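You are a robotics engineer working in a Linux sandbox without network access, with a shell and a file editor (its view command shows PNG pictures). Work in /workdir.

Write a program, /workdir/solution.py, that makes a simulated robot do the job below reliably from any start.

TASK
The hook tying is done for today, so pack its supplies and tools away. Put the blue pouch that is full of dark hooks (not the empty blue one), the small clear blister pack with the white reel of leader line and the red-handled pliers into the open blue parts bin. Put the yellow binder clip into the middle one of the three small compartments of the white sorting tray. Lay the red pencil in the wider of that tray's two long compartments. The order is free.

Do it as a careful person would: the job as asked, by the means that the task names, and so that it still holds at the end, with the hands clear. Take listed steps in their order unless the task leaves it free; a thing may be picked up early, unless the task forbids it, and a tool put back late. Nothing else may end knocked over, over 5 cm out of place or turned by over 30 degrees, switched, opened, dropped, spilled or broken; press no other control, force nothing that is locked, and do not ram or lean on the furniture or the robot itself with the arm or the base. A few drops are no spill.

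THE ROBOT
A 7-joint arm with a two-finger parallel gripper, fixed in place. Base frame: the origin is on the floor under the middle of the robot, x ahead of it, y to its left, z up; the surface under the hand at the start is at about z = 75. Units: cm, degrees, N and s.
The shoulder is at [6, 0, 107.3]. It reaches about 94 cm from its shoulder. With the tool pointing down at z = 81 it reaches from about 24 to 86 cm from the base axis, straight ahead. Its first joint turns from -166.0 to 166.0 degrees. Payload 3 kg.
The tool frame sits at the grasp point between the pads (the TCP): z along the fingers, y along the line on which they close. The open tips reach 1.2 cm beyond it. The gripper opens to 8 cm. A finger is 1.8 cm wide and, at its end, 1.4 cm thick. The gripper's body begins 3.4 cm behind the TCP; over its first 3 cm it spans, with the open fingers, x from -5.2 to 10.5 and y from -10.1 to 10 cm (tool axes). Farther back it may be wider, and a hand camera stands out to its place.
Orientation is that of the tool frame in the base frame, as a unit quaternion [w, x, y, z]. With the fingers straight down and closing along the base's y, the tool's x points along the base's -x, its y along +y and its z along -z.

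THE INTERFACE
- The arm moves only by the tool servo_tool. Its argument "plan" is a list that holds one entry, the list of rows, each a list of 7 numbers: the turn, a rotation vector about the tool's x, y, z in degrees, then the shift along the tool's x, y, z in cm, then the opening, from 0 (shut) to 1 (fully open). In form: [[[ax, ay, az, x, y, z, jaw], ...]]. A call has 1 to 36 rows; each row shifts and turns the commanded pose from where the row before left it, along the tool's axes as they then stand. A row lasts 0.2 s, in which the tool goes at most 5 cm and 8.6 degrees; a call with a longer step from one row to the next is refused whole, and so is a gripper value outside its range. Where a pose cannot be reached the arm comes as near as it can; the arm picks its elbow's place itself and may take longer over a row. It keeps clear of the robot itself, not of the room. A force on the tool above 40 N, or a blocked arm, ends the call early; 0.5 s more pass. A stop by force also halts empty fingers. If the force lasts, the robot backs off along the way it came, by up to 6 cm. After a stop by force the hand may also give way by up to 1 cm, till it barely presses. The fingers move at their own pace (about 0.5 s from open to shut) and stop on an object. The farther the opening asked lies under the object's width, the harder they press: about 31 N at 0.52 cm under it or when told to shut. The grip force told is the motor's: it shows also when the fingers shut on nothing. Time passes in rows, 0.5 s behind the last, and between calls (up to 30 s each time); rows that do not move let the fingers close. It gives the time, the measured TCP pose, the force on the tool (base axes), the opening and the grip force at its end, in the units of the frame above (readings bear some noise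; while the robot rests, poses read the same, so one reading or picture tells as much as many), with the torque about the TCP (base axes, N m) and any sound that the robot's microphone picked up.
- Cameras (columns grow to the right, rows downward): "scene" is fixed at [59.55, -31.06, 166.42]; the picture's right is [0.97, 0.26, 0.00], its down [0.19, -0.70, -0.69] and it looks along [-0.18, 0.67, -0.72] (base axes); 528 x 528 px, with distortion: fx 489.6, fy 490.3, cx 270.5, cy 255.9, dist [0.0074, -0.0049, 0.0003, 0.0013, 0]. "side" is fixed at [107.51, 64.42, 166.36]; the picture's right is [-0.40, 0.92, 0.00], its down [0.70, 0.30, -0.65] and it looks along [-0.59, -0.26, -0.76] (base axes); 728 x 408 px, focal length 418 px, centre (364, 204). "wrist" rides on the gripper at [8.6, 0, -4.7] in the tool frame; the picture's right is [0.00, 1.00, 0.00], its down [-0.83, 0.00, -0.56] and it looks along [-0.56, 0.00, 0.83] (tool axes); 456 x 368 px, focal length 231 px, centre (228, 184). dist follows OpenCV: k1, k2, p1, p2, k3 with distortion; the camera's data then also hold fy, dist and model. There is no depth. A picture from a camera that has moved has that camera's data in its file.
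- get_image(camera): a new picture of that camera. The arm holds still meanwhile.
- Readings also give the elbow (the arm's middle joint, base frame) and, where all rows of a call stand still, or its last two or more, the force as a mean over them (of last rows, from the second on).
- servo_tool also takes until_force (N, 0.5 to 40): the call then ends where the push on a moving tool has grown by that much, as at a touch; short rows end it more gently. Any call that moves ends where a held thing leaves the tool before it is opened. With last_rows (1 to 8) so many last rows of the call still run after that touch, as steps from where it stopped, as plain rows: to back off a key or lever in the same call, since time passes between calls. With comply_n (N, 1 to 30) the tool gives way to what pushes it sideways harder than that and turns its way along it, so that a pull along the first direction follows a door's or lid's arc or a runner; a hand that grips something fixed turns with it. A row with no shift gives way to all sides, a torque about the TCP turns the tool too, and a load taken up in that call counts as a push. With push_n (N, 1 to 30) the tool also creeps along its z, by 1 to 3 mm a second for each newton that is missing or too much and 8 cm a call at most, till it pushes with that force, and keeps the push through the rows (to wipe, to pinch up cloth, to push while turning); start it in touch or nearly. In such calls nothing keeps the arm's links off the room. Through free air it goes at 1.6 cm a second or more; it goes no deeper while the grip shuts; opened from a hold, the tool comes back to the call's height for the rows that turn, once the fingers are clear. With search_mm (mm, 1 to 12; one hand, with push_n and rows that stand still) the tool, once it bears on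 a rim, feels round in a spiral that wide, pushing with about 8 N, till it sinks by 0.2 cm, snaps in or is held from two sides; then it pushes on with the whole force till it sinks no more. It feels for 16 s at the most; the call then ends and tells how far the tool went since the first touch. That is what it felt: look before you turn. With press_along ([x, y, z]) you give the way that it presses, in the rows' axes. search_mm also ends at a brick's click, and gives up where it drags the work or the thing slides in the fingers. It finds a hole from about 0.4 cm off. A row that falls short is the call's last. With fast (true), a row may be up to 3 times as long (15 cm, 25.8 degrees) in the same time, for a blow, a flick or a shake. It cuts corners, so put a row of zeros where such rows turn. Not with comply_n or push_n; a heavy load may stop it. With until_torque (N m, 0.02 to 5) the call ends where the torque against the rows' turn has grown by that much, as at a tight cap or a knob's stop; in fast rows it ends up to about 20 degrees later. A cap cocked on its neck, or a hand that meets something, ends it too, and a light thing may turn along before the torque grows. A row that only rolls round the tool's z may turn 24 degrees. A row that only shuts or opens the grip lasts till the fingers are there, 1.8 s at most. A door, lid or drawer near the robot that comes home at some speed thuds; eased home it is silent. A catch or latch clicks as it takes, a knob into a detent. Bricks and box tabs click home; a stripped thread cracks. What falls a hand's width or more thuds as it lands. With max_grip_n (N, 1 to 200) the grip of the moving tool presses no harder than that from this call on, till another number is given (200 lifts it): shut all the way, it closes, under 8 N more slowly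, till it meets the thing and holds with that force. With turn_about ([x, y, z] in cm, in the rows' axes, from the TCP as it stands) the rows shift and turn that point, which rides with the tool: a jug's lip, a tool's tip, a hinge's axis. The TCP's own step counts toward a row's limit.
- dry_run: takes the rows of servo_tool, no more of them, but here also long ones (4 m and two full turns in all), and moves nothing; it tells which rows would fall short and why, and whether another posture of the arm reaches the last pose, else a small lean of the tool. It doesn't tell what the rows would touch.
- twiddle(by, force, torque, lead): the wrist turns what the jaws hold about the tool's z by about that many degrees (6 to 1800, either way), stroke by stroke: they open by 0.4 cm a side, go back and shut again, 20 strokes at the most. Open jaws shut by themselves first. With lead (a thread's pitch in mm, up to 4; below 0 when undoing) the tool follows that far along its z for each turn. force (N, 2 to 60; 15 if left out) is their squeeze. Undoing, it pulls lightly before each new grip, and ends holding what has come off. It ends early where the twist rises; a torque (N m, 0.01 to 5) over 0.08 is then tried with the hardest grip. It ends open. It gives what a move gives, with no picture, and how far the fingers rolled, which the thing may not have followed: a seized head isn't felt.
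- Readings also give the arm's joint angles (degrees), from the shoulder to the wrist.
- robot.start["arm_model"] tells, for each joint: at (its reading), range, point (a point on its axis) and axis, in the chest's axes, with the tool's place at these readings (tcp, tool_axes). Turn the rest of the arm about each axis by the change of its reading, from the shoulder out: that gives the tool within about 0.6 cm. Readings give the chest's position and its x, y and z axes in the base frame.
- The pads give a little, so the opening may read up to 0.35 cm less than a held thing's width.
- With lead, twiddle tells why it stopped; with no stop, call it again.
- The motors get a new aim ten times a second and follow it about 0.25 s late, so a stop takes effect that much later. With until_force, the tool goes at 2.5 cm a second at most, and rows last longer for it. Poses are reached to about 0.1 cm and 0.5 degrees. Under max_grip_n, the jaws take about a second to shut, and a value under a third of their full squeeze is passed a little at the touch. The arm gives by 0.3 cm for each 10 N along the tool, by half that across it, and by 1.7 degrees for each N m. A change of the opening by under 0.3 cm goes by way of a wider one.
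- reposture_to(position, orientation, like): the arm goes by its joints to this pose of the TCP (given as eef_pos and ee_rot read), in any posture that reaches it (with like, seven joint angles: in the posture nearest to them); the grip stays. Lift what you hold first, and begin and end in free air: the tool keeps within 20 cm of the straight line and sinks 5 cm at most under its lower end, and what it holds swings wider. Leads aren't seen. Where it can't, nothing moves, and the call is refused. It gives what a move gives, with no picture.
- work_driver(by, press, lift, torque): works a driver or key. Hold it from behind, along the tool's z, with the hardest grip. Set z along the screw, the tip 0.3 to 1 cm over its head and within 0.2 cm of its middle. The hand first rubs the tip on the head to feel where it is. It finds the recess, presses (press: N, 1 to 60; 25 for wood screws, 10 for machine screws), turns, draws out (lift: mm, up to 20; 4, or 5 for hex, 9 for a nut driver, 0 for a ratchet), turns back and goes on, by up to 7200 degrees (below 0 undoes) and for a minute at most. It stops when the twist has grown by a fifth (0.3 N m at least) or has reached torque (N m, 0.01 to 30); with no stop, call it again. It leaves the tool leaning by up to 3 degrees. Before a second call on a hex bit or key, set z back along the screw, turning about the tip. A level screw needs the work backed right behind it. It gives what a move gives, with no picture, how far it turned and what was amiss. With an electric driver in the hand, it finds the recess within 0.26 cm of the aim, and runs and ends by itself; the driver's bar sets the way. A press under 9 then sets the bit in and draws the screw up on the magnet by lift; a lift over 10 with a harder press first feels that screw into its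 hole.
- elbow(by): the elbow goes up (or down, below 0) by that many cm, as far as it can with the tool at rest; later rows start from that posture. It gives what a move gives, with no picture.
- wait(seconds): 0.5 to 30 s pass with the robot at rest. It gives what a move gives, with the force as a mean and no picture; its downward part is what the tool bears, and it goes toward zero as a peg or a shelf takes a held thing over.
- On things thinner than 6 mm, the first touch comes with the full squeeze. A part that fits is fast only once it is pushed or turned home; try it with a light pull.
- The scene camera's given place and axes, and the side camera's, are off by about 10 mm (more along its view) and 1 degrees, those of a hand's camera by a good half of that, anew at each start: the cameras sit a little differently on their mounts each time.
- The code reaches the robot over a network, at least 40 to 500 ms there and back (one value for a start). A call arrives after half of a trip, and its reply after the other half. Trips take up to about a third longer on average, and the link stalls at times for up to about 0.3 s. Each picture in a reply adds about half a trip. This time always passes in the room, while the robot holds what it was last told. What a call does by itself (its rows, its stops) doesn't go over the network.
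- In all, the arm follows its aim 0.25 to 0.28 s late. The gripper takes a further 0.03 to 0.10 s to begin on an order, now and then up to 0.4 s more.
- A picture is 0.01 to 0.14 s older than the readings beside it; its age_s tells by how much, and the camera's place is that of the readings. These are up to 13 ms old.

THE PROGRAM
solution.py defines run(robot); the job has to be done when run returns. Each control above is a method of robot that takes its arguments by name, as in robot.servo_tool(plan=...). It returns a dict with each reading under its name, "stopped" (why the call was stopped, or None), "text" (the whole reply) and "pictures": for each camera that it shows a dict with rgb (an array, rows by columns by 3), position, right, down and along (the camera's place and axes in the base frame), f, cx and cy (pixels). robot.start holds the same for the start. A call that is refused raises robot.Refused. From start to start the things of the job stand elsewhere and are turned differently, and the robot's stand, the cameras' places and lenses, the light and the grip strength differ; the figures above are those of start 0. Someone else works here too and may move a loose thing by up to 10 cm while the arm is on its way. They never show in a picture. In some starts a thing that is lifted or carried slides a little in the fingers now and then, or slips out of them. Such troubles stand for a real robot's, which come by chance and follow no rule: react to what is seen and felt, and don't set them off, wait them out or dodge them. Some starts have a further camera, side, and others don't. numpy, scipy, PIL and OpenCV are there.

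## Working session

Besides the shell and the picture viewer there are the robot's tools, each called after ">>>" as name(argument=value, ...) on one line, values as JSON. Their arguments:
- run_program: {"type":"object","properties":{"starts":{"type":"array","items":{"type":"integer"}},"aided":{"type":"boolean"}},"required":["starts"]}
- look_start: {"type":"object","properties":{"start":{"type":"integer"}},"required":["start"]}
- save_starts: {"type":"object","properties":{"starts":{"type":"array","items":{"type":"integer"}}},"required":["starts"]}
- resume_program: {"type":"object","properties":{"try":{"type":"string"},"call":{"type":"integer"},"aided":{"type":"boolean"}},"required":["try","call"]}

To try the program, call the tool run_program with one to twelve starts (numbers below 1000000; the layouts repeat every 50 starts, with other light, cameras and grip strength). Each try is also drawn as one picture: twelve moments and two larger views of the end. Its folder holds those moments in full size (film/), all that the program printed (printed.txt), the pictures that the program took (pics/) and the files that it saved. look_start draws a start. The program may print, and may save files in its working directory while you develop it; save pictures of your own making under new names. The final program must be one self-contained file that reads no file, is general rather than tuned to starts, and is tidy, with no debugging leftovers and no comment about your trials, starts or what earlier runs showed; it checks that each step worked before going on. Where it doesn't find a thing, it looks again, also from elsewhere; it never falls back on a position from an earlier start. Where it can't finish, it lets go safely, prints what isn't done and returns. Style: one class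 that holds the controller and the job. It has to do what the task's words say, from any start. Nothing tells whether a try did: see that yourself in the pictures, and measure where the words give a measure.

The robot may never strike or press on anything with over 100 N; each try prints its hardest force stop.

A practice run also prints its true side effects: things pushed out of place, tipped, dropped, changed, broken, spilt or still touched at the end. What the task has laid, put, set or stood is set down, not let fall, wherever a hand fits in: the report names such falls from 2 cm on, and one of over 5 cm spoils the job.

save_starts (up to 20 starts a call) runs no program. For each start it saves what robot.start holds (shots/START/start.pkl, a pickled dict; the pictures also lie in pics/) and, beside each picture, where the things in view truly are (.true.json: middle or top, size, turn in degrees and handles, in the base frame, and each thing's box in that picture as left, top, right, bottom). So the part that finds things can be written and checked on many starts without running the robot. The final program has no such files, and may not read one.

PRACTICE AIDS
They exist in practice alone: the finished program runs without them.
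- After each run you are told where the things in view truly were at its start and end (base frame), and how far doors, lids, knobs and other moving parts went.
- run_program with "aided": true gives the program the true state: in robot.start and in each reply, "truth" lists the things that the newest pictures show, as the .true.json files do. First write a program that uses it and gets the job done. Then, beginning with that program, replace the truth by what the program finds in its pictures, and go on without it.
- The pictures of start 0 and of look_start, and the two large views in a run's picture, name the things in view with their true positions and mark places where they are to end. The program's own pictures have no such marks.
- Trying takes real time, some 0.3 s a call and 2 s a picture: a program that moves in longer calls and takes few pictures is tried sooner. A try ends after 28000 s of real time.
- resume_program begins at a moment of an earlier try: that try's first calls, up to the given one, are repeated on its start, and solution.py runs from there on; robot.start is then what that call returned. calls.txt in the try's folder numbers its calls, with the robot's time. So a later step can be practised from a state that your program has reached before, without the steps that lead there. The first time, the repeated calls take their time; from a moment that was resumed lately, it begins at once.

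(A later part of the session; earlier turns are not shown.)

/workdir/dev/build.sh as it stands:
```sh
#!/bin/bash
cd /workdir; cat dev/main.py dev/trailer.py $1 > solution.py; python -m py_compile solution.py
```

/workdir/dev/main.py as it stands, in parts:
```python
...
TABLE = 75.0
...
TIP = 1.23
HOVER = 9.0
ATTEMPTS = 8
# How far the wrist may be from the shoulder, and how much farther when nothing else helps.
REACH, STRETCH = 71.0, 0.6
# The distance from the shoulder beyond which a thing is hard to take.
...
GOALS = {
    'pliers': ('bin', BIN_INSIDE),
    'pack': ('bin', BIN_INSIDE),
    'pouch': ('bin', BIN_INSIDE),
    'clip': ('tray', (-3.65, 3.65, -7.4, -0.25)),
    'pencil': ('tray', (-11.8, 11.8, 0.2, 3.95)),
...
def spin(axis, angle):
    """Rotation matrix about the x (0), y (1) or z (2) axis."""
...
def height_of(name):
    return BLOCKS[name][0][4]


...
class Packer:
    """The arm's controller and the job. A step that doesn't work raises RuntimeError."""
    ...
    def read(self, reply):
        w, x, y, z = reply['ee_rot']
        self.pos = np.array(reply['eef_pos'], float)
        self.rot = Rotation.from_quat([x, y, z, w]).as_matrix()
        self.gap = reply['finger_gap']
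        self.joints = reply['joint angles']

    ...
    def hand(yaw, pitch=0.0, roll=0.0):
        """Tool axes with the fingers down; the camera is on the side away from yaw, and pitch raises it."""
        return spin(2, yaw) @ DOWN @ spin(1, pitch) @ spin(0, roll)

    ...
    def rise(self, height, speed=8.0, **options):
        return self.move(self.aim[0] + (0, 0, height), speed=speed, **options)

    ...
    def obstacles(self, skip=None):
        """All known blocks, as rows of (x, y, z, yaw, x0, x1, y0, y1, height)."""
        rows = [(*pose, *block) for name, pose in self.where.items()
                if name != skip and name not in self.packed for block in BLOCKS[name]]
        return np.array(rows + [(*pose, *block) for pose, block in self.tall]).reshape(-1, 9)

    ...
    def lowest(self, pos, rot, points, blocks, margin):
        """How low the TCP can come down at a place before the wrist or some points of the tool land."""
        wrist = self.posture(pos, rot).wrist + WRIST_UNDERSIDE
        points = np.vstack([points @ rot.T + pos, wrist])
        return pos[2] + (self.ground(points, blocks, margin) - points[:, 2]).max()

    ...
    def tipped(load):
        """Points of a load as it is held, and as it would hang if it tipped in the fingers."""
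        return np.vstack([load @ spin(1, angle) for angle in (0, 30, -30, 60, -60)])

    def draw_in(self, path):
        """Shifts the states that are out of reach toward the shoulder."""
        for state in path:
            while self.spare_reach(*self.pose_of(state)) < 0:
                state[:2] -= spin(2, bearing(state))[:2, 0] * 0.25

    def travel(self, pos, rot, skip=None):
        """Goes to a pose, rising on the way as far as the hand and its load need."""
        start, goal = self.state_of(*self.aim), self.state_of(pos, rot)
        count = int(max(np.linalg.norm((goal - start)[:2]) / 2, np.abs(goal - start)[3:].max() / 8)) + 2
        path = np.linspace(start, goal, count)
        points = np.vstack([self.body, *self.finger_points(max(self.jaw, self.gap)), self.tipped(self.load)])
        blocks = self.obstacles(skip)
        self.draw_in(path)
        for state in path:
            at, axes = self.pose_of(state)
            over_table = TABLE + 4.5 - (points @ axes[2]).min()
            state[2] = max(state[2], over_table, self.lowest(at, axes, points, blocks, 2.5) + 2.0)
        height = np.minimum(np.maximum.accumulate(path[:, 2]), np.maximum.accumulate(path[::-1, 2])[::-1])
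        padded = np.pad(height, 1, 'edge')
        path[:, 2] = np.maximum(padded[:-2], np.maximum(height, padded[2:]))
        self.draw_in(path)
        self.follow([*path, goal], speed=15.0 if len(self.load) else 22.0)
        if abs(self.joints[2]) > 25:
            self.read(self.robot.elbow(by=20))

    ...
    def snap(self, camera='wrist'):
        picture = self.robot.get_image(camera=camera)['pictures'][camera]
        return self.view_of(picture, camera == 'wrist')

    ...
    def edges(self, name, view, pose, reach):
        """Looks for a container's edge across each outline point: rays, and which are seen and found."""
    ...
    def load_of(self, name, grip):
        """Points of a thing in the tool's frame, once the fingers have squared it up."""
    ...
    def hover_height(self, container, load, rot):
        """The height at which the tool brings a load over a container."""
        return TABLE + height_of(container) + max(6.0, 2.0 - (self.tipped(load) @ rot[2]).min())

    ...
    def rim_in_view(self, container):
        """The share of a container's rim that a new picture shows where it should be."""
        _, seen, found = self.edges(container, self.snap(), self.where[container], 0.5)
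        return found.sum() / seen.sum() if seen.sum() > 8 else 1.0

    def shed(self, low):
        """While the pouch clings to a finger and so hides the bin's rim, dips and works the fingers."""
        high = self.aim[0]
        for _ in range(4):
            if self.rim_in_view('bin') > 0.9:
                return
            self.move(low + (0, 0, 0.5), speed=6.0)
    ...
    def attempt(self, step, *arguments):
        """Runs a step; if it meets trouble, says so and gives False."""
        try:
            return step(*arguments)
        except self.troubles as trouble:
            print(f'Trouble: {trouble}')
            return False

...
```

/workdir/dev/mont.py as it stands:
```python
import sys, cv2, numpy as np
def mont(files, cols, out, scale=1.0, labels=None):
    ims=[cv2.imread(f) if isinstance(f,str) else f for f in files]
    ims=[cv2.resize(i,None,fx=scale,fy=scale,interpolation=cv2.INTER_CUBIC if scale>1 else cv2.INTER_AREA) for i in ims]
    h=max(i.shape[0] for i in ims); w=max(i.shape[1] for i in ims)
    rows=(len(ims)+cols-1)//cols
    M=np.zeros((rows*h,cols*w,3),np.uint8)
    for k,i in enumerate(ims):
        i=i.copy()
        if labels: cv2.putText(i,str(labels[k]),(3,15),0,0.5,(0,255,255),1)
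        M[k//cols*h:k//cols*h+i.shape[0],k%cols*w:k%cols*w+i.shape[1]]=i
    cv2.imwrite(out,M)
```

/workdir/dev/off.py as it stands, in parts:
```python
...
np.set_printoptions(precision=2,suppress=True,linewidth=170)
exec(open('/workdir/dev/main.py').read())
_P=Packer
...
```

View /workdir/dev/a.png

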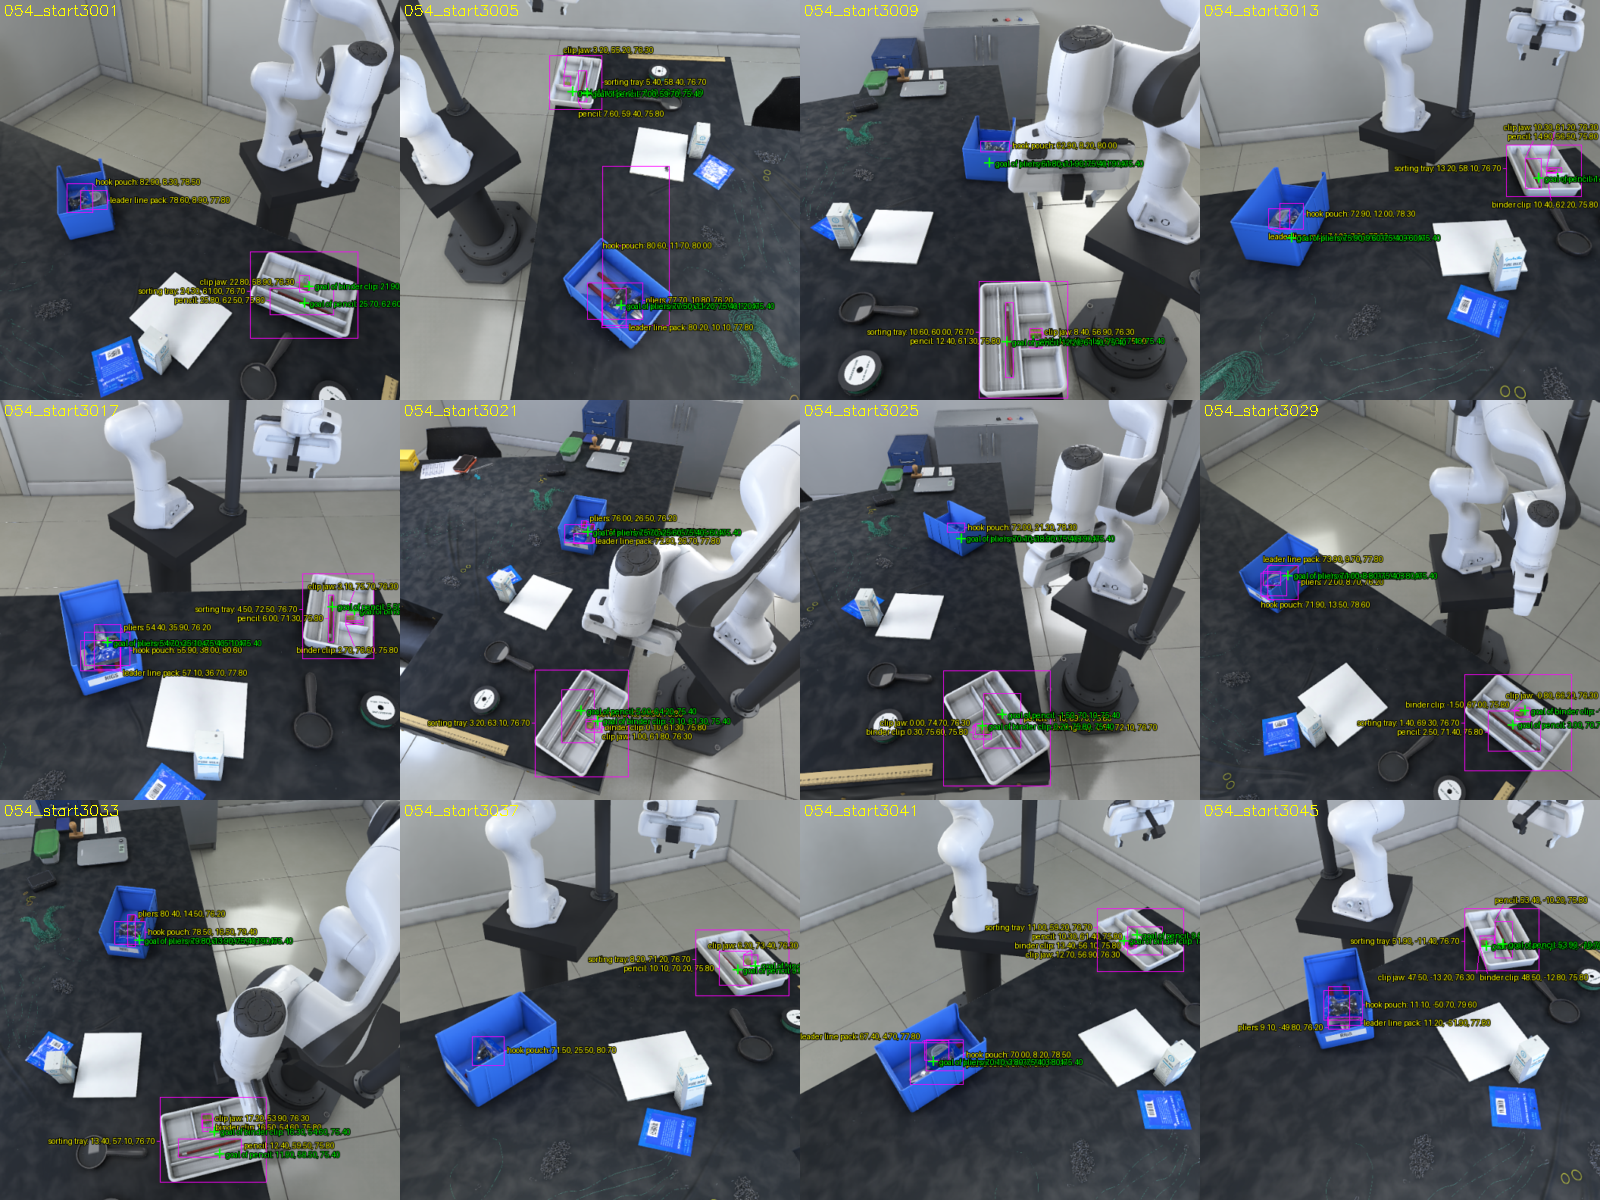

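```bash
cd /workdir && cat dev/slips.py; cat dev/trailer.py; python dev/slips.py 2>&1 | tail -80 | cut -c1-200
```

```text
import glob,re,numpy as np
for d in sorted(glob.glob('runs/0[23]*')):
    try: T=open(d+'/trace.txt').read().split('\n')
    except Exception: continue
    name=None
    for i,l in enumerate(T):
        m=re.match(r'\s*> pick\((\w+),',l)
        if m: name=m.group(1)
        if 'left the tool' in l and '#' in l:
            p=np.array(eval(re.search(r' p(\[[^]]*\])',l).group(1)))
            land=None
            for l2 in T[i:i+60]:
                m=re.search(r'match\(%s,.*= \(([\d.]+),\[([^]]*)\]'%name,l2)
                if m and float(m.group(1))>0.55: land=np.array(m.group(2).split(),float); break
            print(d[5:],name,'tcp',p.round(0),'land',None if land is None else land[:2].round(0), None if land is None else round(float(np.hypot(*(land[:2]-p[:2]))),1))


# ---- development logging
import pickle as _pk, time as _tm, traceback as _tb
np.set_printoptions(precision=2, suppress=True, linewidth=200)
_F = None; _LOG = []; _D = [0]
def _fmt(v):
    if isinstance(v, SimpleNamespace): return 'V%d' % v.id if hasattr(v, 'id') else str({k: x for k, x in vars(v).items()})
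    if isinstance(v, np.ndarray): return 'R' if v.shape == (3, 3) else str(v)
    if isinstance(v, (list, tuple)): return '(' + ','.join(_fmt(x) for x in v) + ')'
    if isinstance(v, (float, np.floating)): return '%.2f' % v
    return str(v)
def _w(s): _F.write('  ' * _D[0] + s + '\n'); _F.flush()
def _wrap(name, pre=False):
    f = getattr(Packer, name)
    def g(self, *a, **k):
        if pre: _w('> %s%s' % (name, _fmt(a)))
        _D[0] += pre
        try: r = f(self, *a, **k)
        except Exception as e:
            _D[0] -= pre; _w('! %s %r' % (name, e)); raise
        _D[0] -= pre
        if not pre or r is not None: _w('%s%s = %s' % (name, '' if pre else _fmt(a), _fmt(r)))
        return r
    setattr(Packer, name, g)
class _Robot:
    def __init__(s, r): s.r = r; s.start = r.start; s.Refused = r.Refused; s.n = 0
    def __getattr__(s, k):
        def call(**a):
            o = getattr(s.r, k)(**a); s.n += 1
            if k == 'get_image': s.last = o
            elif 'eef_pos' in o:
                snd = [l for l in o['text'].split('\n') if 'sound' in l or 'heard' in l or 'reach' in l]
                _w(('' if k == 'servo_tool' else k + ' ') + '#%d t%.0f p%s g%.2f F%s T%s q%s %s %s' % (s.n, o['time_s'], o['eef_pos'], o['finger_gap'], o['ft_force'], o['torque'], [int(a) for a in o['joint angles']], (o['stopped'] or '')[:60], snd or ''))
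            return o
        return call
def run(robot):
    global _F
    _F = open('trace.txt', 'w'); rb = _Robot(robot); snap = Packer.snap
    def snap2(self, camera='wrist'):
        v = snap(self, camera); v.id = len(_LOG); pic = dict(rb.last['pictures'][camera])
        _LOG.append(dict(pic=pic, cam=camera, p=self.pos.copy(), R=self.rot.copy(), gap=self.gap, load=self.load.copy(), mount=self.mount.copy(), truth=rb.last.get('truth'), tag='#%d' % rb.n, where=dict(self.where)))
        return v
    Packer.snap = snap2
    for n in TRACE_PRE: _wrap(n, True)
    for n in TRACE: _wrap(n)
    t0 = _tm.process_time(); P = Packer(rb)
    try: MAIN(P)
    except Exception: _w(_tb.format_exc()); print(_tb.format_exc()[-600:])
    _w('mount %s cpu %.0f' % (P.mount, _tm.process_time() - t0))
    _pk.dump(_LOG, open('log.pkl', 'wb'))
TRACE_PRE = ['push_free', 'find', 'pick', 'deliver', 'recover', 'lies_in_place', 'survey', 'sweep', 'choose_grip']
TRACE = ['rim_in_view', 'fit_bin', 'choose_push', 'match', 'find_tall_things', 'choose_place', 'shows_inside']
def MAIN(P): P.do_job()
020_start21 pencil tcp [39. 59. 85.] land [50. 50.] 14.3
022_start28 clip tcp [50.  7. 81.] land [47.  6.] 3.6
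022_start32 pliers tcp [65. 11. 94.] land [61. 25.] 15.1
022_start32 clip tcp [21. 54. 81.] land [25. 53.] 4.6
022_start32 clip tcp [ 4. 62. 84.] land [ 2. 64.] 3.1
025_start17 pack tcp [46. 46. 91.] land [40. 51.] 8.1
025_start32 pencil tcp [54. 49. 81.] land [70. 48.] 16.4
025_start32 pencil tcp [56. 49. 81.] land [70. 48.] 14.3
025_start33 pack tcp [75. 17. 93.] land [66. 25.] 12.0
026_start17 pliers tcp [39. 48. 90.] land [36. 50.] 4.0
026_start17 pliers tcp [45. 44. 91.] land [40. 47.] 5.6
026_start17 pliers tcp [45. 44. 91.] land [41. 47.] 4.6
026_start81 pack tcp [59. 34. 91.] land [52. 40.] 8.9
026_start81 pack tcp [69. 26. 94.] land None None
026_start81 pouch tcp [62. 46. 96.] land [62. 45.] 1.1
027_start26 pliers tcp [58. 32. 90.] land [55. 34.] 3.8
027_start26 clip tcp [29. 41. 82.] land [32. 36.] 6.1
027_start8 pencil tcp [73. 37. 78.] land [69. 42.] 5.9
027_start8 pencil tcp [23. 55. 85.] land [39. 54.] 16.0
028_start23 pouch tcp [74. -1. 89.] land [72.  2.] 3.3
028_start3 pliers tcp [52. 29. 78.] land [52. 31.] 1.6
028_start30 pliers tcp [ 55. -14.  78.] land [ 54. -17.] 3.0
029_start17 pencil tcp [35. 62. 85.] land [42. 57.] 9.1
031_start51 pliers tcp [67. 17. 91.] land [58. 20.] 9.3
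031_start51 pencil tcp [51. 45. 82.] land [64. 35.] 15.9
031_start60 pack tcp [57. 21. 91.] land [49. 29.] 11.7
031_start60 pencil tcp [31. 61. 82.] land [49. 58.] 18.6
032_start62 pencil tcp [ 60. -22.  83.] land [ 57. -41.] 18.9
033_start71 pouch tcp [55. 56. 85.] land [54. 56.] 0.9
033_start75 pencil tcp [35. 58. 93.] land [50. 50.] 16.9
034_start84 pouch tcp [48. 56. 79.] land [47. 56.] 1.1
```

```bash
cd /workdir && python - <<'E'
s=open('dev/main_v13.py').read()
def rep(a,b):
    global s
    assert s.count(a)==1,a
    s=s.replace(a,b)
rep('''HOVER = 9.0
''','''HOVER = 9.0
# How far over what stands below the empty hand travels, and a load is carried.
HEADROOM, LOAD_HEADROOM = 2.0, 1.5
''')
rep('''        """Points of a load as it is held, and as it would hang if it tipped in the fingers."""
        return np.vstack([load @ spin(1, angle) for angle in (0, 30, -30, 60, -60)])
''','''        """Points of a load as it is held, and as a long one would hang if it tipped in the fingers."""
        angles = (0, 30, -30, 60, -60) if len(load) and np.ptp(load[:, 0]) > 5.5 else (0,)
        return np.vstack([load @ spin(1, angle) for angle in angles])
''')
rep('''        blocks = self.obstacles(skip)
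        self.draw_in(path)
''','''        blocks = self.obstacles(skip)
        headroom = LOAD_HEADROOM if len(self.load) else HEADROOM
        self.draw_in(path)
''')
rep("self.lowest(at, axes, points, blocks, 2.5) + 2.0)","self.lowest(at, axes, points, blocks, 2.5) + headroom)")
rep("return TABLE + height_of(container) + max(6.0, 2.0 - (self.tipped(load) @ rot[2]).min())",
    "return TABLE + height_of(container) + LOAD_HEADROOM - (self.tipped(load) @ rot[2]).min()")
open('dev/main.py','w').write(s)
E
diff dev/main_v13.py dev/main.py
python - <<'E'
import sys; sys.path.insert(0,'/workdir/dev')
import numpy as np, importlib, main as M, main_v13 as O
from types import SimpleNamespace as S
for mod in (O,M):
    P=mod.Packer.__new__(mod.Packer)
    for n,hs in (('pliers',(0,)),('pack',(0,90)),('pouch',(0,)),('clip',(0,)),('pencil',(0,))):
        o=[]
        for h in hs:
            for pitch in (0,20,-10):
                g=S(x={'pliers':-1.5,'pencil':6}.get(n,0),heading=h,twist=0,pitch=pitch,roll=0,opening=4.6)
                L=P.load_of(n,g); o.append((round(np.ptp(L[:,0]),1),round(P.hover_height(mod.GOALS[n][0],L,P.hand(0,pitch)),1)))
        print(mod.__name__,n,o)
E
cat dev/x_pencil.py | head -20; grep -h "rim_in_view(tray" runs/05[012]*/trace.txt | awk '{print $NF}' | tr '\n' ' '
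```

```text
25a26,27
> # How far over what stands below the empty hand travels, and a load is carried.
> HEADROOM, LOAD_HEADROOM = 2.0, 1.5
342,343c344,346
<         """Points of a load as it is held, and as it would hang if it tipped in the fingers."""
<         return np.vstack([load @ spin(1, angle) for angle in (0, 30, -30, 60, -60)])
---
>         """Points of a load as it is held, and as a long one would hang if it tipped in the fingers."""
>         angles = (0, 30, -30, 60, -60) if len(load) and np.ptp(load[:, 0]) > 5.5 else (0,)
>         return np.vstack([load @ spin(1, angle) for angle in angles])
357a361
>         headroom = LOAD_HEADROOM if len(self.load) else HEADROOM
362c366
<             state[2] = max(state[2], over_table, self.lowest(at, axes, points, blocks, 2.5) + 2.0)
---
>             state[2] = max(state[2], over_table, self.lowest(at, axes, points, blocks, 2.5) + headroom)
1063c1067
<         return TABLE + height_of(container) + max(6.0, 2.0 - (self.tipped(load) @ rot[2]).min())
---
>         return TABLE + height_of(container) + LOAD_HEADROOM - (self.tipped(load) @ rot[2]).min()
main_v13 pliers [(np.float64(17.2), np.float64(98.9)), (np.float64(16.7), np.float64(98.8)), (np.float64(17.2), np.float64(99.0))]
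main_v13 pack [(np.float64(6.2), 93.5), (np.float64(6.5), 93.5), (np.float64(6.4), 93.5), (np.float64(8.8), np.float64(93.9)), (np.float64(8.9), np.float64(94.3)), (np.float64(9.0), np.float64(94.1))]
main_v13 pouch [(np.float64(10.0), np.float64(97.2)), (np.float64(11.4), np.float64(97.2)), (np.float64(10.9), np.float64(97.2))]
main_v13 clip [(np.float64(4.5), 84.5), (np.float64(4.9), 84.5), (np.float64(4.8), 84.5)]
main_v13 pencil [(np.float64(17.2), np.float64(93.8)), (np.float64(16.4), np.float64(94.1)), (np.float64(17.1), np.float64(93.7))]
main pliers [(np.float64(17.2), np.float64(98.4)), (np.float64(16.7), np.float64(98.3)), (np.float64(17.2), np.float64(98.5))]
main pack [(np.float64(6.2), np.float64(92.3)), (np.float64(6.5), np.float64(92.6)), (np.float64(6.4), np.float64(92.5)), (np.float64(8.8), np.float64(93.4)), (np.float64(8.9), np.float64(93.8)), (np.float64(9.0), np.float64(93.6))]
main pouch [(np.float64(10.0), np.float64(96.7)), (np.float64(11.4), np.float64(96.7)), (np.float64(10.9), np.float64(96.7))]
main clip [(np.float64(4.5), np.float64(81.2)), (np.float64(4.9), np.float64(81.5)), (np.float64(4.8), np.float64(81.4))]
main pencil [(np.float64(17.2), np.float64(93.3)), (np.float64(16.4), np.float64(93.6)), (np.float64(17.1), np.float64(93.2))]

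def MAIN(P):
    P.attempt(P.survey)
    for n in ('pliers', 'pack', 'pouch', 'clip'): P.where.pop(n, None) if n == 'zzz' else None
    print(P.attempt(P.pack_away, 'pencil') or P.attempt(P.pack_away, 'pencil'))
```

```bash
cd /workdir && cat > dev/x_clip.py <<'E'

def MAIN(P):
    P.attempt(P.survey)
    f = Packer.rim_in_view
    def g(self, c):
        v = self.snap()
        _, seen, found = self.edges(c, v, self.where[c], 0.5)
        print('rim', c, 'z %.1f' % self.pos[2], found.sum(), seen.sum())
        return found.sum() / seen.sum() if seen.sum() > 8 else 1.0
    Packer.rim_in_view = g
    print(P.attempt(P.pack_away, 'clip'))
E
dev/build.sh dev/x_clip.py; grep -h "rim_in_view" runs/04*/trace.txt | grep tray | awk '{print $NF}' | sort | uniq -c | tr '\n' ' '
```

```text
      1 0.97     148 1.00 
```

>>> run_program(starts=[3013,32,103,107,111,115,119,123,127,131,135,147], aided=true)

```text
start 3013: the program ran to its end; ended at 167 s after 66 calls; force stops 0; side effects: none; picture: runs/055_start3013/film.png
truly, at the start (base frame, cm): hook pouch middle [57.5, 53.2, 76.0]; blue bin top [75.9, 9.6, 75.4], turned -68.0 degrees; leader line pack middle [29.6, 44.7, 76.0], turned -147.0 degrees; binder clip middle [44.8, 46.1, 75.4], turned 159.0 degrees; rig tray top [11.1, 61.3, 75.4], turned -147.0 degrees; pliers middle [33.0, 27.4, 75.8], turned -30.0 degrees; pencil middle [77.4, 46.4, 75.4], turned 79.0 degrees; rig tray top [14.3, 56.3, 75.4], turned -147.0 degrees; clip jaw middle [45.7, 45.7, 75.9], turned to -0.0 degrees (shut 0.0, open 24.0); sorting tray middle [13.2, 58.1, 76.7], turned -147.0 degrees; foam board middle [54.7, 54.3, 75.3], turned -54.0 degrees
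truly, at the end (base frame, cm): hook pouch middle [57.5, 53.2, 76.0]; blue bin top [75.9, 9.6, 75.4], turned -68.0 degrees; leader line pack middle [29.6, 44.7, 76.0], turned -147.0 degrees; binder clip middle [11.2, 61.2, 75.8], turned -56.0 degrees; rig tray top [11.1, 61.3, 75.4], turned -147.0 degrees; pliers middle [33.0, 27.4, 75.8], turned -30.0 degrees; pencil middle [77.4, 46.4, 75.4], turned 79.0 degrees; rig tray top [14.3, 56.3, 75.4], turned -147.0 degrees; clip jaw middle [10.6, 62.0, 76.3], turned to -0.0 degrees (shut 0.0, open 24.0); sorting tray middle [13.2, 58.1, 76.7], turned -147.0 degrees; spool of braid middle [26.9, 83.4, 76.1], turned -53.0 degrees; magnifying glass middle [36.8, 72.1, 75.9], turned 35.0 degrees; long wooden rule middle [24.7, 96.9, 75.1], turned 45.0 degrees
truly, parts that move: clip jaw turns from 0 (shut) to 24 (open) degrees: -0 at the start, -0 to -0 on the way, -0 at the end
Trouble: no proper hold on the clip
rim tray z 81.2 14 14
True

start 32: the program ran to its end; ended at 131 s after 55 calls; force stops 0; side effects: none; picture: runs/055_start32/film.png
truly, at the start (base frame, cm): hook pouch middle [54.0, 56.7, 76.0]; blue bin top [66.8, 11.7, 75.4], turned -49.0 degrees; leader line pack middle [39.2, 45.5, 76.0], turned -141.0 degrees; binder clip middle [25.9, 51.3, 75.4], turned -34.0 degrees; rig tray top [2.9, 62.9, 75.4], turned -44.0 degrees; pliers middle [56.1, 30.6, 75.8], turned 14.0 degrees; pencil middle [72.1, 48.6, 75.4], turned -133.0 degrees; rig tray top [7.0, 67.1, 75.4], turned -44.0 degrees
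truly, at the end (base frame, cm): hook pouch middle [54.0, 56.7, 76.0]; blue bin top [66.8, 11.7, 75.4], turned -49.0 degrees; leader line pack middle [39.2, 45.5, 76.0], turned -141.0 degrees; binder clip middle [2.7, 63.0, 75.8], turned 134.0 degrees; rig tray top [2.9, 62.9, 75.4], turned -44.0 degrees; pliers middle [56.1, 30.6, 75.8], turned 14.0 degrees; pencil middle [72.1, 48.6, 75.4], turned -133.0 degrees; rig tray top [7.0, 67.1, 75.4], turned -44.0 degrees; clip jaw middle [3.4, 62.3, 76.3], turned to -0.0 degrees (shut 0.0, open 24.0); sorting tray middle [5.5, 65.6, 76.7], turned -44.0 degrees; spool of braid middle [23.3, 87.0, 76.1], turned -53.0 degrees; magnifying glass middle [33.2, 75.7, 75.9], turned 35.0 degrees; long wooden rule middle [21.1, 100.5, 75.1], turned 45.0 degrees
truly, parts that move: clip jaw turns from 0 (shut) to 24 (open) degrees: -0 at the start, -0 to -0 on the way, -0 at the end
rim tray z 81.2 23 23
True

start 103: the program ran to its end; ended at 128 s after 57 calls; force stops 0; side effects: none; picture: runs/055_start103/film.png
truly, at the start (base frame, cm): hook pouch middle [57.5, 53.2, 76.0]; blue bin top [59.5, 9.9, 75.4], turned -149.0 degrees; leader line pack middle [38.0, 48.0, 76.0], turned 132.0 degrees; rig tray top [10.7, 59.6, 75.4], turned -119.0 degrees; pliers middle [46.8, 32.4, 75.8], turned -36.0 degrees; pencil middle [75.7, 37.4, 75.4], turned -165.0 degrees; rig tray top [15.9, 56.8, 75.4], turned -119.0 degrees
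truly, at the end (base frame, cm): hook pouch middle [57.5, 53.2, 76.0]; blue bin top [59.5, 9.9, 75.4], turned -149.0 degrees; leader line pack middle [38.0, 48.0, 76.0], turned 132.0 degrees; binder clip middle [10.7, 59.6, 75.8], turned -29.0 degrees; rig tray top [10.7, 59.6, 75.4], turned -119.0 degrees; pliers middle [46.8, 32.4, 75.8], turned -36.0 degrees; pencil middle [75.7, 37.4, 75.4], turned -165.0 degrees; rig tray top [15.9, 56.7, 75.4], turned -119.0 degrees; clip jaw middle [9.8, 60.1, 76.3], turned to -0.0 degrees (shut 0.0, open 24.0); sorting tray middle [14.0, 57.8, 76.7], turned -119.0 degrees; spool of braid middle [26.8, 83.4, 76.1], turned -53.0 degrees; magnifying glass middle [36.7, 72.1, 75.9], turned 35.0 degrees; long wooden rule middle [24.6, 97.0, 75.1], turned 45.0 degrees
truly, parts that move: clip jaw turns from 0 (shut) to 24 (open) degrees: -0 at the start, -0 to -0 on the way, -0 at the end
rim tray z 81.3 16 16
True

start 107: the program ran to its end; ended at 129 s after 56 calls; force stops 0; side effects: none; picture: runs/055_start107/film.png
truly, at the start (base frame, cm): hook pouch middle [54.0, 56.7, 76.0]; blue bin top [57.6, 9.8, 75.4], turned -80.0 degrees; leader line pack middle [33.7, 52.0, 76.0], turned -129.0 degrees; binder clip middle [23.4, 34.2, 75.4], turned 71.0 degrees; rig tray top [12.9, 62.9, 75.4], turned 95.0 degrees; pliers middle [33.4, 32.5, 75.8], turned -115.0 degrees; pencil middle [77.4, 33.2, 75.4], turned -47.0 degrees; rig tray top [7.0, 62.4, 75.4], turned 95.0 degrees; parts bin middle [57.6, 9.8, 81.2], turned -80.0 degrees
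truly, at the end (base frame, cm): hook pouch middle [54.0, 56.7, 76.0]; blue bin top [57.6, 9.8, 75.4], turned -80.0 degrees; leader line pack middle [33.7, 52.0, 76.0], turned -129.0 degrees; binder clip middle [12.8, 62.9, 75.8], turned -175.0 degrees; rig tray top [12.9, 62.9, 75.4], turned 95.0 degrees; pliers middle [33.4, 32.5, 75.8], turned -115.0 degrees; pencil middle [77.4, 33.2, 75.4], turned -47.0 degrees; rig tray top [7.0, 62.4, 75.4], turned 95.0 degrees; sorting tray middle [9.1, 62.6, 76.7], turned 95.0 degrees; clip jaw middle [13.8, 63.0, 76.3], turned to -0.0 degrees (shut 0.0, open 24.0); spool of braid middle [23.3, 87.0, 76.1], turned -53.0 degrees; magnifying glass middle [33.2, 75.7, 75.9], turned 35.0 degrees; long wooden rule middle [21.1, 100.5, 75.1], turned 45.0 degrees
truly, parts that move: clip jaw turns from 0 (shut) to 24 (open) degrees: -0 at the start, -0 to -0 on the way, -0 at the end
rim tray z 81.5 0 0
True

start 111: the program ran to its end; ended at 122 s after 57 calls; force stops 0; side effects: none; picture: runs/055_start111/film.png
truly, at the start (base frame, cm): hook pouch middle [50.5, 60.3, 76.0]; blue bin top [72.1, 19.8, 75.4], turned 122.0 degrees; leader line pack middle [24.7, 50.4, 76.0], turned -62.0 degrees; binder clip middle [35.6, 49.3, 75.4], turned 14.0 degrees; rig tray top [10.1, 64.8, 75.4], turned 106.0 degrees; pliers middle [30.0, 36.3, 75.8], turned -170.0 degrees; pencil middle [58.3, 46.2, 75.4], turned 51.0 degrees; rig tray top [4.4, 63.1, 75.4], turned 106.0 degrees
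truly, at the end (base frame, cm): hook pouch middle [50.5, 60.3, 76.0]; blue bin top [72.1, 19.8, 75.4], turned 122.0 degrees; leader line pack middle [24.7, 50.4, 76.0], turned -62.0 degrees; binder clip middle [10.1, 64.7, 75.8], turned -159.0 degrees; rig tray top [10.1, 64.8, 75.4], turned 106.0 degrees; pliers middle [30.0, 36.3, 75.8], turned -170.0 degrees; pencil middle [58.3, 46.2, 75.4], turned 51.0 degrees; rig tray top [4.4, 63.1, 75.4], turned 106.0 degrees; sorting tray middle [6.4, 63.7, 76.7], turned 106.0 degrees; clip jaw middle [11.0, 65.1, 76.3], turned to -0.0 degrees (shut 0.0, open 24.0); spool of braid middle [19.8, 90.5, 76.1], turned -53.0 degrees; magnifying glass middle [29.7, 79.2, 75.9], turned 35.0 degrees
truly, parts that move: clip jaw turns from 0 (shut) to 24 (open) degrees: -0 at the start, -0 to -0 on the way, -0 at the end
rim tray z 81.2 18 18
True

start 115: the program ran to its end; ended at 148 s after 53 calls; force stops 0; side effects: none; picture: runs/055_start115/film.png
truly, at the start (base frame, cm): hook pouch middle [57.5, 53.2, 76.0]; blue bin top [61.3, 10.5, 75.4], turned -109.0 degrees; leader line pack middle [27.1, 39.8, 76.0], turned 49.0 degrees; binder clip middle [36.9, 23.5, 75.4], turned -157.0 degrees; rig tray top [16.0, 57.5, 75.4], turned 140.0 degrees; pliers middle [43.0, 30.3, 75.8], turned 147.0 degrees; pencil middle [83.2, 25.8, 75.4], turned -12.0 degrees; rig tray top [12.2, 52.9, 75.4], turned 140.0 degrees; sorting tray middle [13.6, 54.6, 76.7], turned 140.0 degrees; clip jaw middle [37.8, 23.9, 75.9], turned to -0.0 degrees (shut 0.0, open 24.0)
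truly, at the end (base frame, cm): hook pouch middle [57.5, 53.2, 76.0]; blue bin top [61.3, 10.5, 75.4], turned -109.0 degrees; leader line pack middle [27.1, 39.8, 76.0], turned 49.0 degrees; binder clip middle [15.8, 57.7, 75.8], turned 145.0 degrees; rig tray top [16.0, 57.5, 75.4], turned 141.0 degrees; pliers middle [43.0, 30.3, 75.8], turned 147.0 degrees; pencil middle [83.2, 25.8, 75.4], turned -12.0 degrees; rig tray top [12.2, 53.0, 75.4], turned 141.0 degrees; clip jaw middle [16.6, 57.1, 76.3], turned to -0.0 degrees (shut 0.0, open 24.0); sorting tray middle [13.6, 54.6, 76.7], turned 141.0 degrees; spool of braid middle [26.9, 83.4, 76.1], turned -53.0 degrees; magnifying glass middle [36.8, 72.1, 75.9], turned 35.0 degrees; long wooden rule middle [24.7, 96.9, 75.1], turned 45.0 degrees
truly, parts that move: clip jaw turns from 0 (shut) to 24 (open) degrees: -0 at the start, -0 to -0 on the way, -0 at the end
rim tray z 81.3 26 26
True

start 119: the program ran to its end; ended at 130 s after 53 calls; force stops 0; side effects: none; picture: runs/055_start119/film.png
truly, at the start (base frame, cm): hook pouch middle [57.5, 53.2, 76.0]; blue bin top [77.6, 16.9, 75.4], turned -134.0 degrees; leader line pack middle [35.4, 27.3, 76.0], turned 13.0 degrees; binder clip middle [40.4, 40.4, 75.4], turned -180.0 degrees; rig tray top [13.3, 56.6, 75.4], turned -56.0 degrees; pliers middle [48.8, 25.1, 75.8], turned -137.0 degrees; pencil middle [62.4, 36.8, 75.4], turned -160.0 degrees; rig tray top [18.2, 59.9, 75.4], turned -56.0 degrees; clip jaw middle [41.4, 40.4, 75.9], turned to -0.0 degrees (shut 0.0, open 24.0)
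truly, at the end (base frame, cm): hook pouch middle [57.5, 53.2, 76.0]; blue bin top [77.6, 16.9, 75.4], turned -134.0 degrees; leader line pack middle [35.4, 27.3, 76.0], turned 13.0 degrees; binder clip middle [13.3, 56.6, 75.8], turned 123.0 degrees; rig tray top [13.3, 56.6, 75.4], turned -56.0 degrees; pliers middle [48.8, 25.1, 75.8], turned -137.0 degrees; pencil middle [62.4, 36.8, 75.4], turned -160.0 degrees; rig tray top [18.2, 59.9, 75.4], turned -56.0 degrees; clip jaw middle [13.8, 55.8, 76.3], turned to -0.0 degrees (shut 0.0, open 24.0); sorting tray middle [16.4, 58.7, 76.7], turned -56.0 degrees; spool of braid middle [26.9, 83.4, 76.1], turned -53.0 degrees; magnifying glass middle [36.8, 72.1, 75.9], turned 35.0 degrees; long wooden rule middle [24.7, 96.9, 75.1], turned 45.0 degrees
truly, parts that move: clip jaw turns from 0 (shut) to 24 (open) degrees: -0 at the start, -0 to -0 on the way, -0 at the end
rim tray z 81.4 29 29
True

start 123: the program ran to its end; ended at 119 s after 54 calls; force stops 0; side effects: none; picture: runs/055_start123/film.png
truly, at the start (base frame, cm): hook pouch middle [78.3, 6.9, 76.0]; blue bin top [56.5, -33.6, 75.4], turned -35.0 degrees; leader line pack middle [42.2, 25.6, 76.0], turned 106.0 degrees; binder clip middle [42.7, -4.8, 75.4], turned -23.0 degrees; rig tray top [46.1, 47.8, 75.4], turned -107.0 degrees; pliers middle [54.7, -2.4, 75.8], turned -92.0 degrees; pencil middle [85.2, -14.4, 75.4], turned -86.0 degrees; rig tray top [51.7, 46.1, 75.4], turned -107.0 degrees; clip jaw middle [41.7, -4.4, 75.9], turned to -0.0 degrees (shut 0.0, open 24.0)
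truly, at the end (base frame, cm): hook pouch middle [78.3, 6.9, 76.0]; blue bin top [56.5, -33.6, 75.4], turned -35.0 degrees; leader line pack middle [42.2, 25.6, 76.0], turned 106.0 degrees; binder clip middle [45.8, 47.9, 75.8], turned 167.0 degrees; rig tray top [46.1, 47.8, 75.4], turned -107.0 degrees; pliers middle [54.7, -2.4, 75.8], turned -92.0 degrees; pencil middle [85.2, -14.4, 75.4], turned -86.0 degrees; rig tray top [51.7, 46.1, 75.4], turned -107.0 degrees; clip jaw middle [46.8, 47.7, 76.3], turned to -0.0 degrees (shut 0.0, open 24.0); sorting tray middle [49.7, 46.7, 76.7], turned -107.0 degrees; spool of braid middle [78.0, 50.0, 76.1], turned -98.0 degrees; magnifying glass middle [77.0, 35.0, 75.9], turned -10.0 degrees
truly, parts that move: clip jaw turns from 0 (shut) to 24 (open) degrees: -0 at the start, -0 to -0 on the way, -0 at the end
rim tray z 81.4 8 8
True

start 127: the program ran to its end; ended at 151 s after 54 calls; force stops 0; side effects: none; picture: runs/055_start127/film.png
truly, at the start (base frame, cm): hook pouch middle [57.5, 60.3, 76.0]; leader line pack middle [33.1, 57.8, 76.0], turned -77.0 degrees; binder clip middle [35.0, 34.3, 75.4], turned -162.0 degrees; rig tray top [12.8, 61.5, 75.4], turned 48.0 degrees; pliers middle [57.8, 25.1, 75.8], turned 2.0 degrees; pencil middle [64.1, 39.1, 75.4], turned 131.0 degrees; rig tray top [8.4, 65.4, 75.4], turned 48.0 degrees
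truly, at the end (base frame, cm): hook pouch middle [57.5, 60.3, 76.0]; leader line pack middle [33.1, 57.8, 76.0], turned -77.0 degrees; binder clip middle [12.8, 61.4, 75.8], turned 139.0 degrees; rig tray top [12.8, 61.5, 75.4], turned 48.0 degrees; pliers middle [57.8, 25.1, 75.8], turned 2.0 degrees; pencil middle [64.1, 39.1, 75.4], turned 131.0 degrees; rig tray top [8.4, 65.4, 75.4], turned 48.0 degrees; sorting tray middle [10.0, 64.0, 76.7], turned 48.0 degrees; clip jaw middle [13.5, 60.8, 76.3], turned to -0.0 degrees (shut 0.0, open 24.0); spool of braid middle [26.9, 90.5, 76.1], turned -53.0 degrees; magnifying glass middle [36.8, 79.2, 75.9], turned 35.0 degrees
truly, parts that move: clip jaw turns from 0 (shut) to 24 (open) degrees: -0 at the start, -0 to -0 on the way, -0 at the end
rim tray z 81.3 21 21
True

start 131: the program ran to its end; ended at 137 s after 52 calls; force stops 0; side effects: none; picture: runs/055_start131/film.png
truly, at the start (base frame, cm): hook pouch middle [54.0, 63.8, 76.0]; blue bin top [67.6, 27.7, 75.4], turned 57.0 degrees; leader line pack middle [43.0, 49.9, 76.0], turned 99.0 degrees; binder clip middle [27.7, 51.0, 75.4], turned -141.0 degrees; rig tray top [7.5, 70.7, 75.4], turned -156.0 degrees; pliers middle [51.5, 39.1, 75.8], turned -154.0 degrees; pencil middle [73.0, 45.6, 75.4], turned -11.0 degrees; rig tray top [9.9, 65.2, 75.4], turned -156.0 degrees; sorting tray middle [9.0, 67.2, 76.7], turned -156.0 degrees; clip jaw middle [28.4, 51.7, 75.9], turned to -0.0 degrees (shut 0.0, open 24.0)
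truly, at the end (base frame, cm): hook pouch middle [54.0, 63.8, 76.0]; blue bin top [67.6, 27.7, 75.4], turned 57.0 degrees; leader line pack middle [43.0, 49.9, 76.0], turned 99.0 degrees; binder clip middle [7.7, 70.7, 75.8], turned 114.0 degrees; rig tray top [7.5, 70.7, 75.4], turned -156.0 degrees; pliers middle [51.5, 39.1, 75.8], turned -154.0 degrees; pencil middle [73.0, 45.6, 75.4], turned -11.0 degrees; rig tray top [9.9, 65.3, 75.4], turned -156.0 degrees; clip jaw middle [8.1, 69.8, 76.3], turned to -0.0 degrees (shut 0.0, open 24.0); sorting tray middle [9.1, 67.2, 76.7], turned -156.0 degrees; spool of braid middle [23.3, 94.1, 76.1], turned -53.0 degrees; magnifying glass middle [33.2, 82.7, 75.9], turned 35.0 degrees; long wooden rule middle [21.1, 107.6, 75.1], turned 45.0 degrees
truly, parts that move: clip jaw turns from 0 (shut) to 24 (open) degrees: -0 at the start, -0 to -0 on the way, -0 at the end
rim tray z 81.3 11 11
True

start 135: the program ran to its end; ended at 121 s after 56 calls; force stops 0; side effects: none; picture: runs/055_start135/film.png
truly, at the start (base frame, cm): hook pouch middle [83.3, -3.1, 76.0]; leader line pack middle [63.7, 11.5, 76.0], turned -70.0 degrees; binder clip middle [52.1, -1.1, 75.4], turned 1.0 degrees; rig tray top [48.5, 41.7, 75.4], turned -80.0 degrees; pliers middle [55.1, -26.3, 75.8], turned -135.0 degrees; pencil middle [85.5, -26.1, 75.4], turned 138.0 degrees; rig tray top [54.3, 42.8, 75.4], turned -80.0 degrees
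truly, at the end (base frame, cm): hook pouch middle [83.3, -3.1, 76.0]; leader line pack middle [63.7, 11.5, 76.0], turned -70.0 degrees; binder clip middle [48.8, 41.8, 75.8], turned 101.0 degrees; rig tray top [48.5, 41.7, 75.4], turned -80.0 degrees; pliers middle [55.1, -26.3, 75.8], turned -135.0 degrees; pencil middle [85.5, -26.1, 75.4], turned 138.0 degrees; rig tray top [54.3, 42.8, 75.4], turned -80.0 degrees; clip jaw middle [49.0, 40.8, 76.3], turned to -0.0 degrees (shut 0.0, open 24.0); sorting tray middle [52.2, 42.4, 76.7], turned -80.0 degrees; spool of braid middle [83.0, 40.0, 76.1], turned -98.0 degrees
truly, parts that move: clip jaw turns from 0 (shut) to 24 (open) degrees: -0 at the start, -0 to -0 on the way, -0 at the end
rim tray z 81.6 20 20
True

start 147: the program ran to its end; ended at 120 s after 55 calls; force stops 0; side effects: none; picture: runs/055_start147/film.png
truly, at the start (base frame, cm): hook pouch middle [54.0, 56.8, 76.0]; blue bin top [64.1, 3.5, 75.4], turned -56.0 degrees; leader line pack middle [45.4, 39.2, 76.0], turned -158.0 degrees; binder clip middle [26.5, 54.6, 75.4], turned 45.0 degrees; rig tray top [12.5, 69.2, 75.4], turned 131.0 degrees; pliers middle [32.3, 26.8, 75.8], turned -44.0 degrees; pencil middle [72.9, 41.8, 75.4], turned -27.0 degrees; rig tray top [8.0, 65.4, 75.4], turned 131.0 degrees; clip jaw middle [25.8, 53.8, 75.9], turned to -0.0 degrees (shut 0.0, open 24.0)
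truly, at the end (base frame, cm): hook pouch middle [54.0, 56.8, 76.0]; blue bin top [64.1, 3.5, 75.4], turned -56.0 degrees; leader line pack middle [45.4, 39.2, 76.0], turned -158.0 degrees; binder clip middle [12.7, 69.1, 75.8], turned 132.0 degrees; rig tray top [12.5, 69.3, 75.4], turned 131.0 degrees; pliers middle [32.3, 26.8, 75.8], turned -44.0 degrees; pencil middle [72.9, 41.8, 75.4], turned -27.0 degrees; rig tray top [8.0, 65.4, 75.4], turned 131.0 degrees; sorting tray middle [9.6, 66.8, 76.7], turned 131.0 degrees; clip jaw middle [13.4, 68.3, 76.3], turned to -0.0 degrees (shut 0.0, open 24.0); spool of braid middle [23.3, 87.0, 76.1], turned -53.0 degrees; magnifying glass middle [33.2, 75.7, 75.9], turned 35.0 degrees; long wooden rule middle [21.1, 100.5, 75.1], turned 45.0 degrees
truly, parts that move: clip jaw turns from 0 (shut) to 24 (open) degrees: -0 at the start, -0 to -0 on the way, -0 at the end
rim tray z 81.2 23 23
True
```

```bash
cd /workdir && cat runs/*/printed.txt | grep -o "the [a-z ]* did not stay in place" | sort | uniq -c; grep -l "tray did not stay\|bin did not stay" runs/*/printed.txt; ls -d runs/* | wc -l
cat > /tmp/v.py <<'E'
import pickle,sys,cv2,numpy as np
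sys.path.insert(0,'/workdir/dev')
from mont import mont
ims=[];labs=[]
for s in (107,123,131,119):
    L=pickle.load(open(f'/workdir/runs/055_start{s}/log.pkl','rb'))
    e=[l for l in L if len(l['load'])][-1]
    ims.append(e['pic']['rgb'][...,::-1].copy()); labs.append(str(s))
mont(ims,4,'/workdir/dev/a.png',scale=0.8,labels=labs)
E
python /tmp/v.py
```

```text
      5 the bin did not stay in place
     20 the pack did not stay in place
     14 the pencil did not stay in place
     30 the pliers did not stay in place
     15 the pouch did not stay in place
      2 the tray did not stay in place
runs/027_start23/printed.txt
runs/028_start30/printed.txt
runs/032_start63/printed.txt
runs/052_start42/printed.txt
326
```

View /workdir/dev/a.png

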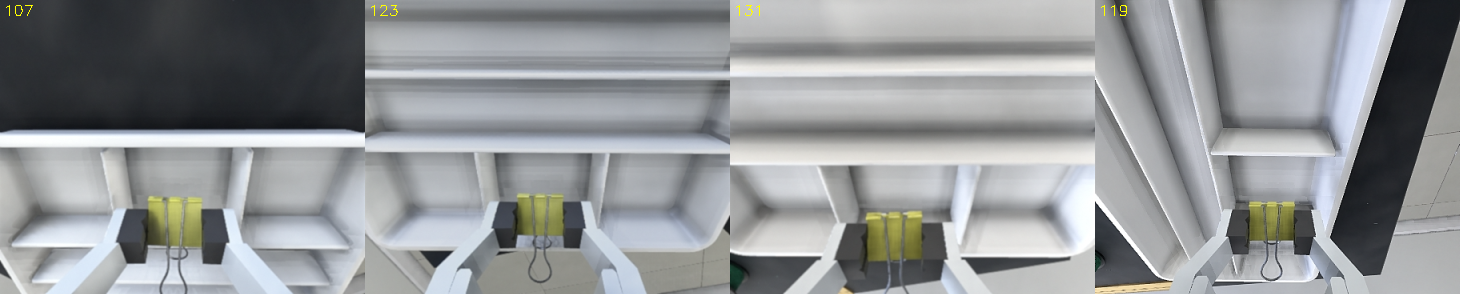

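```bash
cd /workdir && for d in 027_start23 028_start30 032_start63 052_start42; do echo "== $d"; grep "did not stay" runs/$d/printed.txt | sort | uniq -c; grep -n "match(tray\|rim_in_view(tray\|tray did not" runs/$d/trace.txt | cut -c1-150 | head -12; done
```

```text
== 027_start23
      1 Trouble: the bin did not stay in place
      1 Trouble: the pliers did not stay in place
      1 Trouble: the tray did not stay in place
12:    match(tray,V6,[50.19 46.49 75.   77.  ],14) = (1.00,[ 50.12  46.68  75.62 253.26])
362:  match(tray,V94,[ 49.75  46.71  75.   253.35],14) = (1.00,[ 49.75  46.74  74.97 253.3 ])
385:  match(tray,V97,[ 49.75  46.74  74.97 253.3 ],14) = (1.00,[ 49.74  46.72  74.95 253.27])
405:  match(tray,V99,[ 49.74  46.72  74.95 253.27],14) = (1.00,[ 49.73  46.72  74.93 253.29])
426:  match(tray,V101,[ 49.73  46.72  74.93 253.29],14) = (1.00,[ 49.72  46.72  74.98 253.29])
446:  match(tray,V103,[ 49.72  46.72  74.98 253.29],14) = (1.00,[ 49.72  46.72  74.98 253.27])
466:  match(tray,V105,[ 49.72  46.72  74.98 253.27],14) = (1.00,[ 49.77  46.81  75.   253.23])
470:  match(tray,V106,[ 49.77  46.81  75.   253.23],12) = (1.00,[ 49.69  46.72  74.94 253.3 ])
474:  match(tray,V107,[ 49.69  46.72  74.94 253.3 ],12) = (1.00,[ 49.74  46.73  74.92 253.29])
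479:  match(tray,V108,[ 49.74  46.73  74.92 253.29],12) = (1.00,[ 49.78  46.72  74.94 253.3 ])
507:  match(tray,V112,[ 49.78  46.72  74.94 253.3 ],14) = (1.00,[ 49.78  46.71  74.97 253.27])
530:! deliver RuntimeError('the tray did not stay in place')
== 028_start30
      1 Trouble: the bin did not stay in place
11:    match(tray,V6,[51.88 43.86 75.   98.  ],14) = (1.00,[51.46 43.28 75.17 97.61])
339:  match(tray,V77,[51.44 43.62 75.   98.44],14) = (1.00,[51.46 43.62 75.   98.45])
360:  match(tray,V80,[51.46 43.62 75.   98.45],14) = (1.00,[51.42 43.63 74.93 98.43])
384:  match(tray,V85,[51.42 43.63 74.93 98.43],12) = (1.00,[51.71 43.63 74.98 98.82])
416:  match(tray,V90,[51.71 43.63 74.98 98.82],14) = (1.00,[51.7  43.64 75.   98.8 ])
443:  match(tray,V96,[51.7  43.64 75.   98.8 ],12) = (1.00,[51.71 43.66 74.97 98.81])
== 032_start63
      1 Trouble: the tray did not stay in place
10:    match(tray,V6,[13.57 57.98 75.   35.  ],14) = (1.00,[ 12.77  58.3   75.26 212.93])
143:  match(tray,V37,[ 13.2   58.22  75.16 212.9 ],12) = (0.95,[ 13.16  58.22  75.09 212.96])
167:! deliver RuntimeError('the tray did not stay in place')
177:  match(tray,V42,[ 13.16  58.22  75.09 212.96],14) = (1.00,[  7.33  62.    75.12 218.15])
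179:  match(tray,V43,[  7.33  62.    75.12 218.15],14) = (1.00,[  7.3   62.01  75.14 218.2 ])
204:  match(tray,V48,[  7.3   62.01  75.14 218.2 ],12) = (1.00,[  7.3   61.96  75.09 218.27])
== 052_start42
      3 Trouble: the bin did not stay in place
10:    match(tray,V6,[  7.53  59.67  75.   119.  ],14) = (1.00,[  7.46  59.74  75.41 300.18])
```

```bash
cd /workdir && python - <<'E'
s=open('dev/main.py').read()
a='''        """The share of a container's rim that a new picture shows where it should be."""
        _, seen, found = self.edges(container, self.snap(), self.where[container], 0.5)
        return found.sum() / seen.sum() if seen.sum() > 8 else 1.0
'''
b='''        """The share of a container's rim that a new picture shows where it should be.
        If the hand is too low to see enough of it, it looks again from higher up."""
        _, seen, found = self.edges(container, self.snap(), self.where[container], 0.5)
        if seen.sum() > 8:
            return found.sum() / seen.sum()
        if self.pos[2] > TABLE + HOVER:
            return 1.0
        self.rise(3.5)
        return self.rim_in_view(container)
'''
assert s.count(a)==1
open('dev/main.py','w').write(s.replace(a,b))
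E
cp dev/main.py dev/main_v14.py; cp dev/main.py solution.py; python -m py_compile solution.py; md5sum solution.py
```

```text
1b3dba0165679e4b800e1c32a22e1e47  solution.py
```

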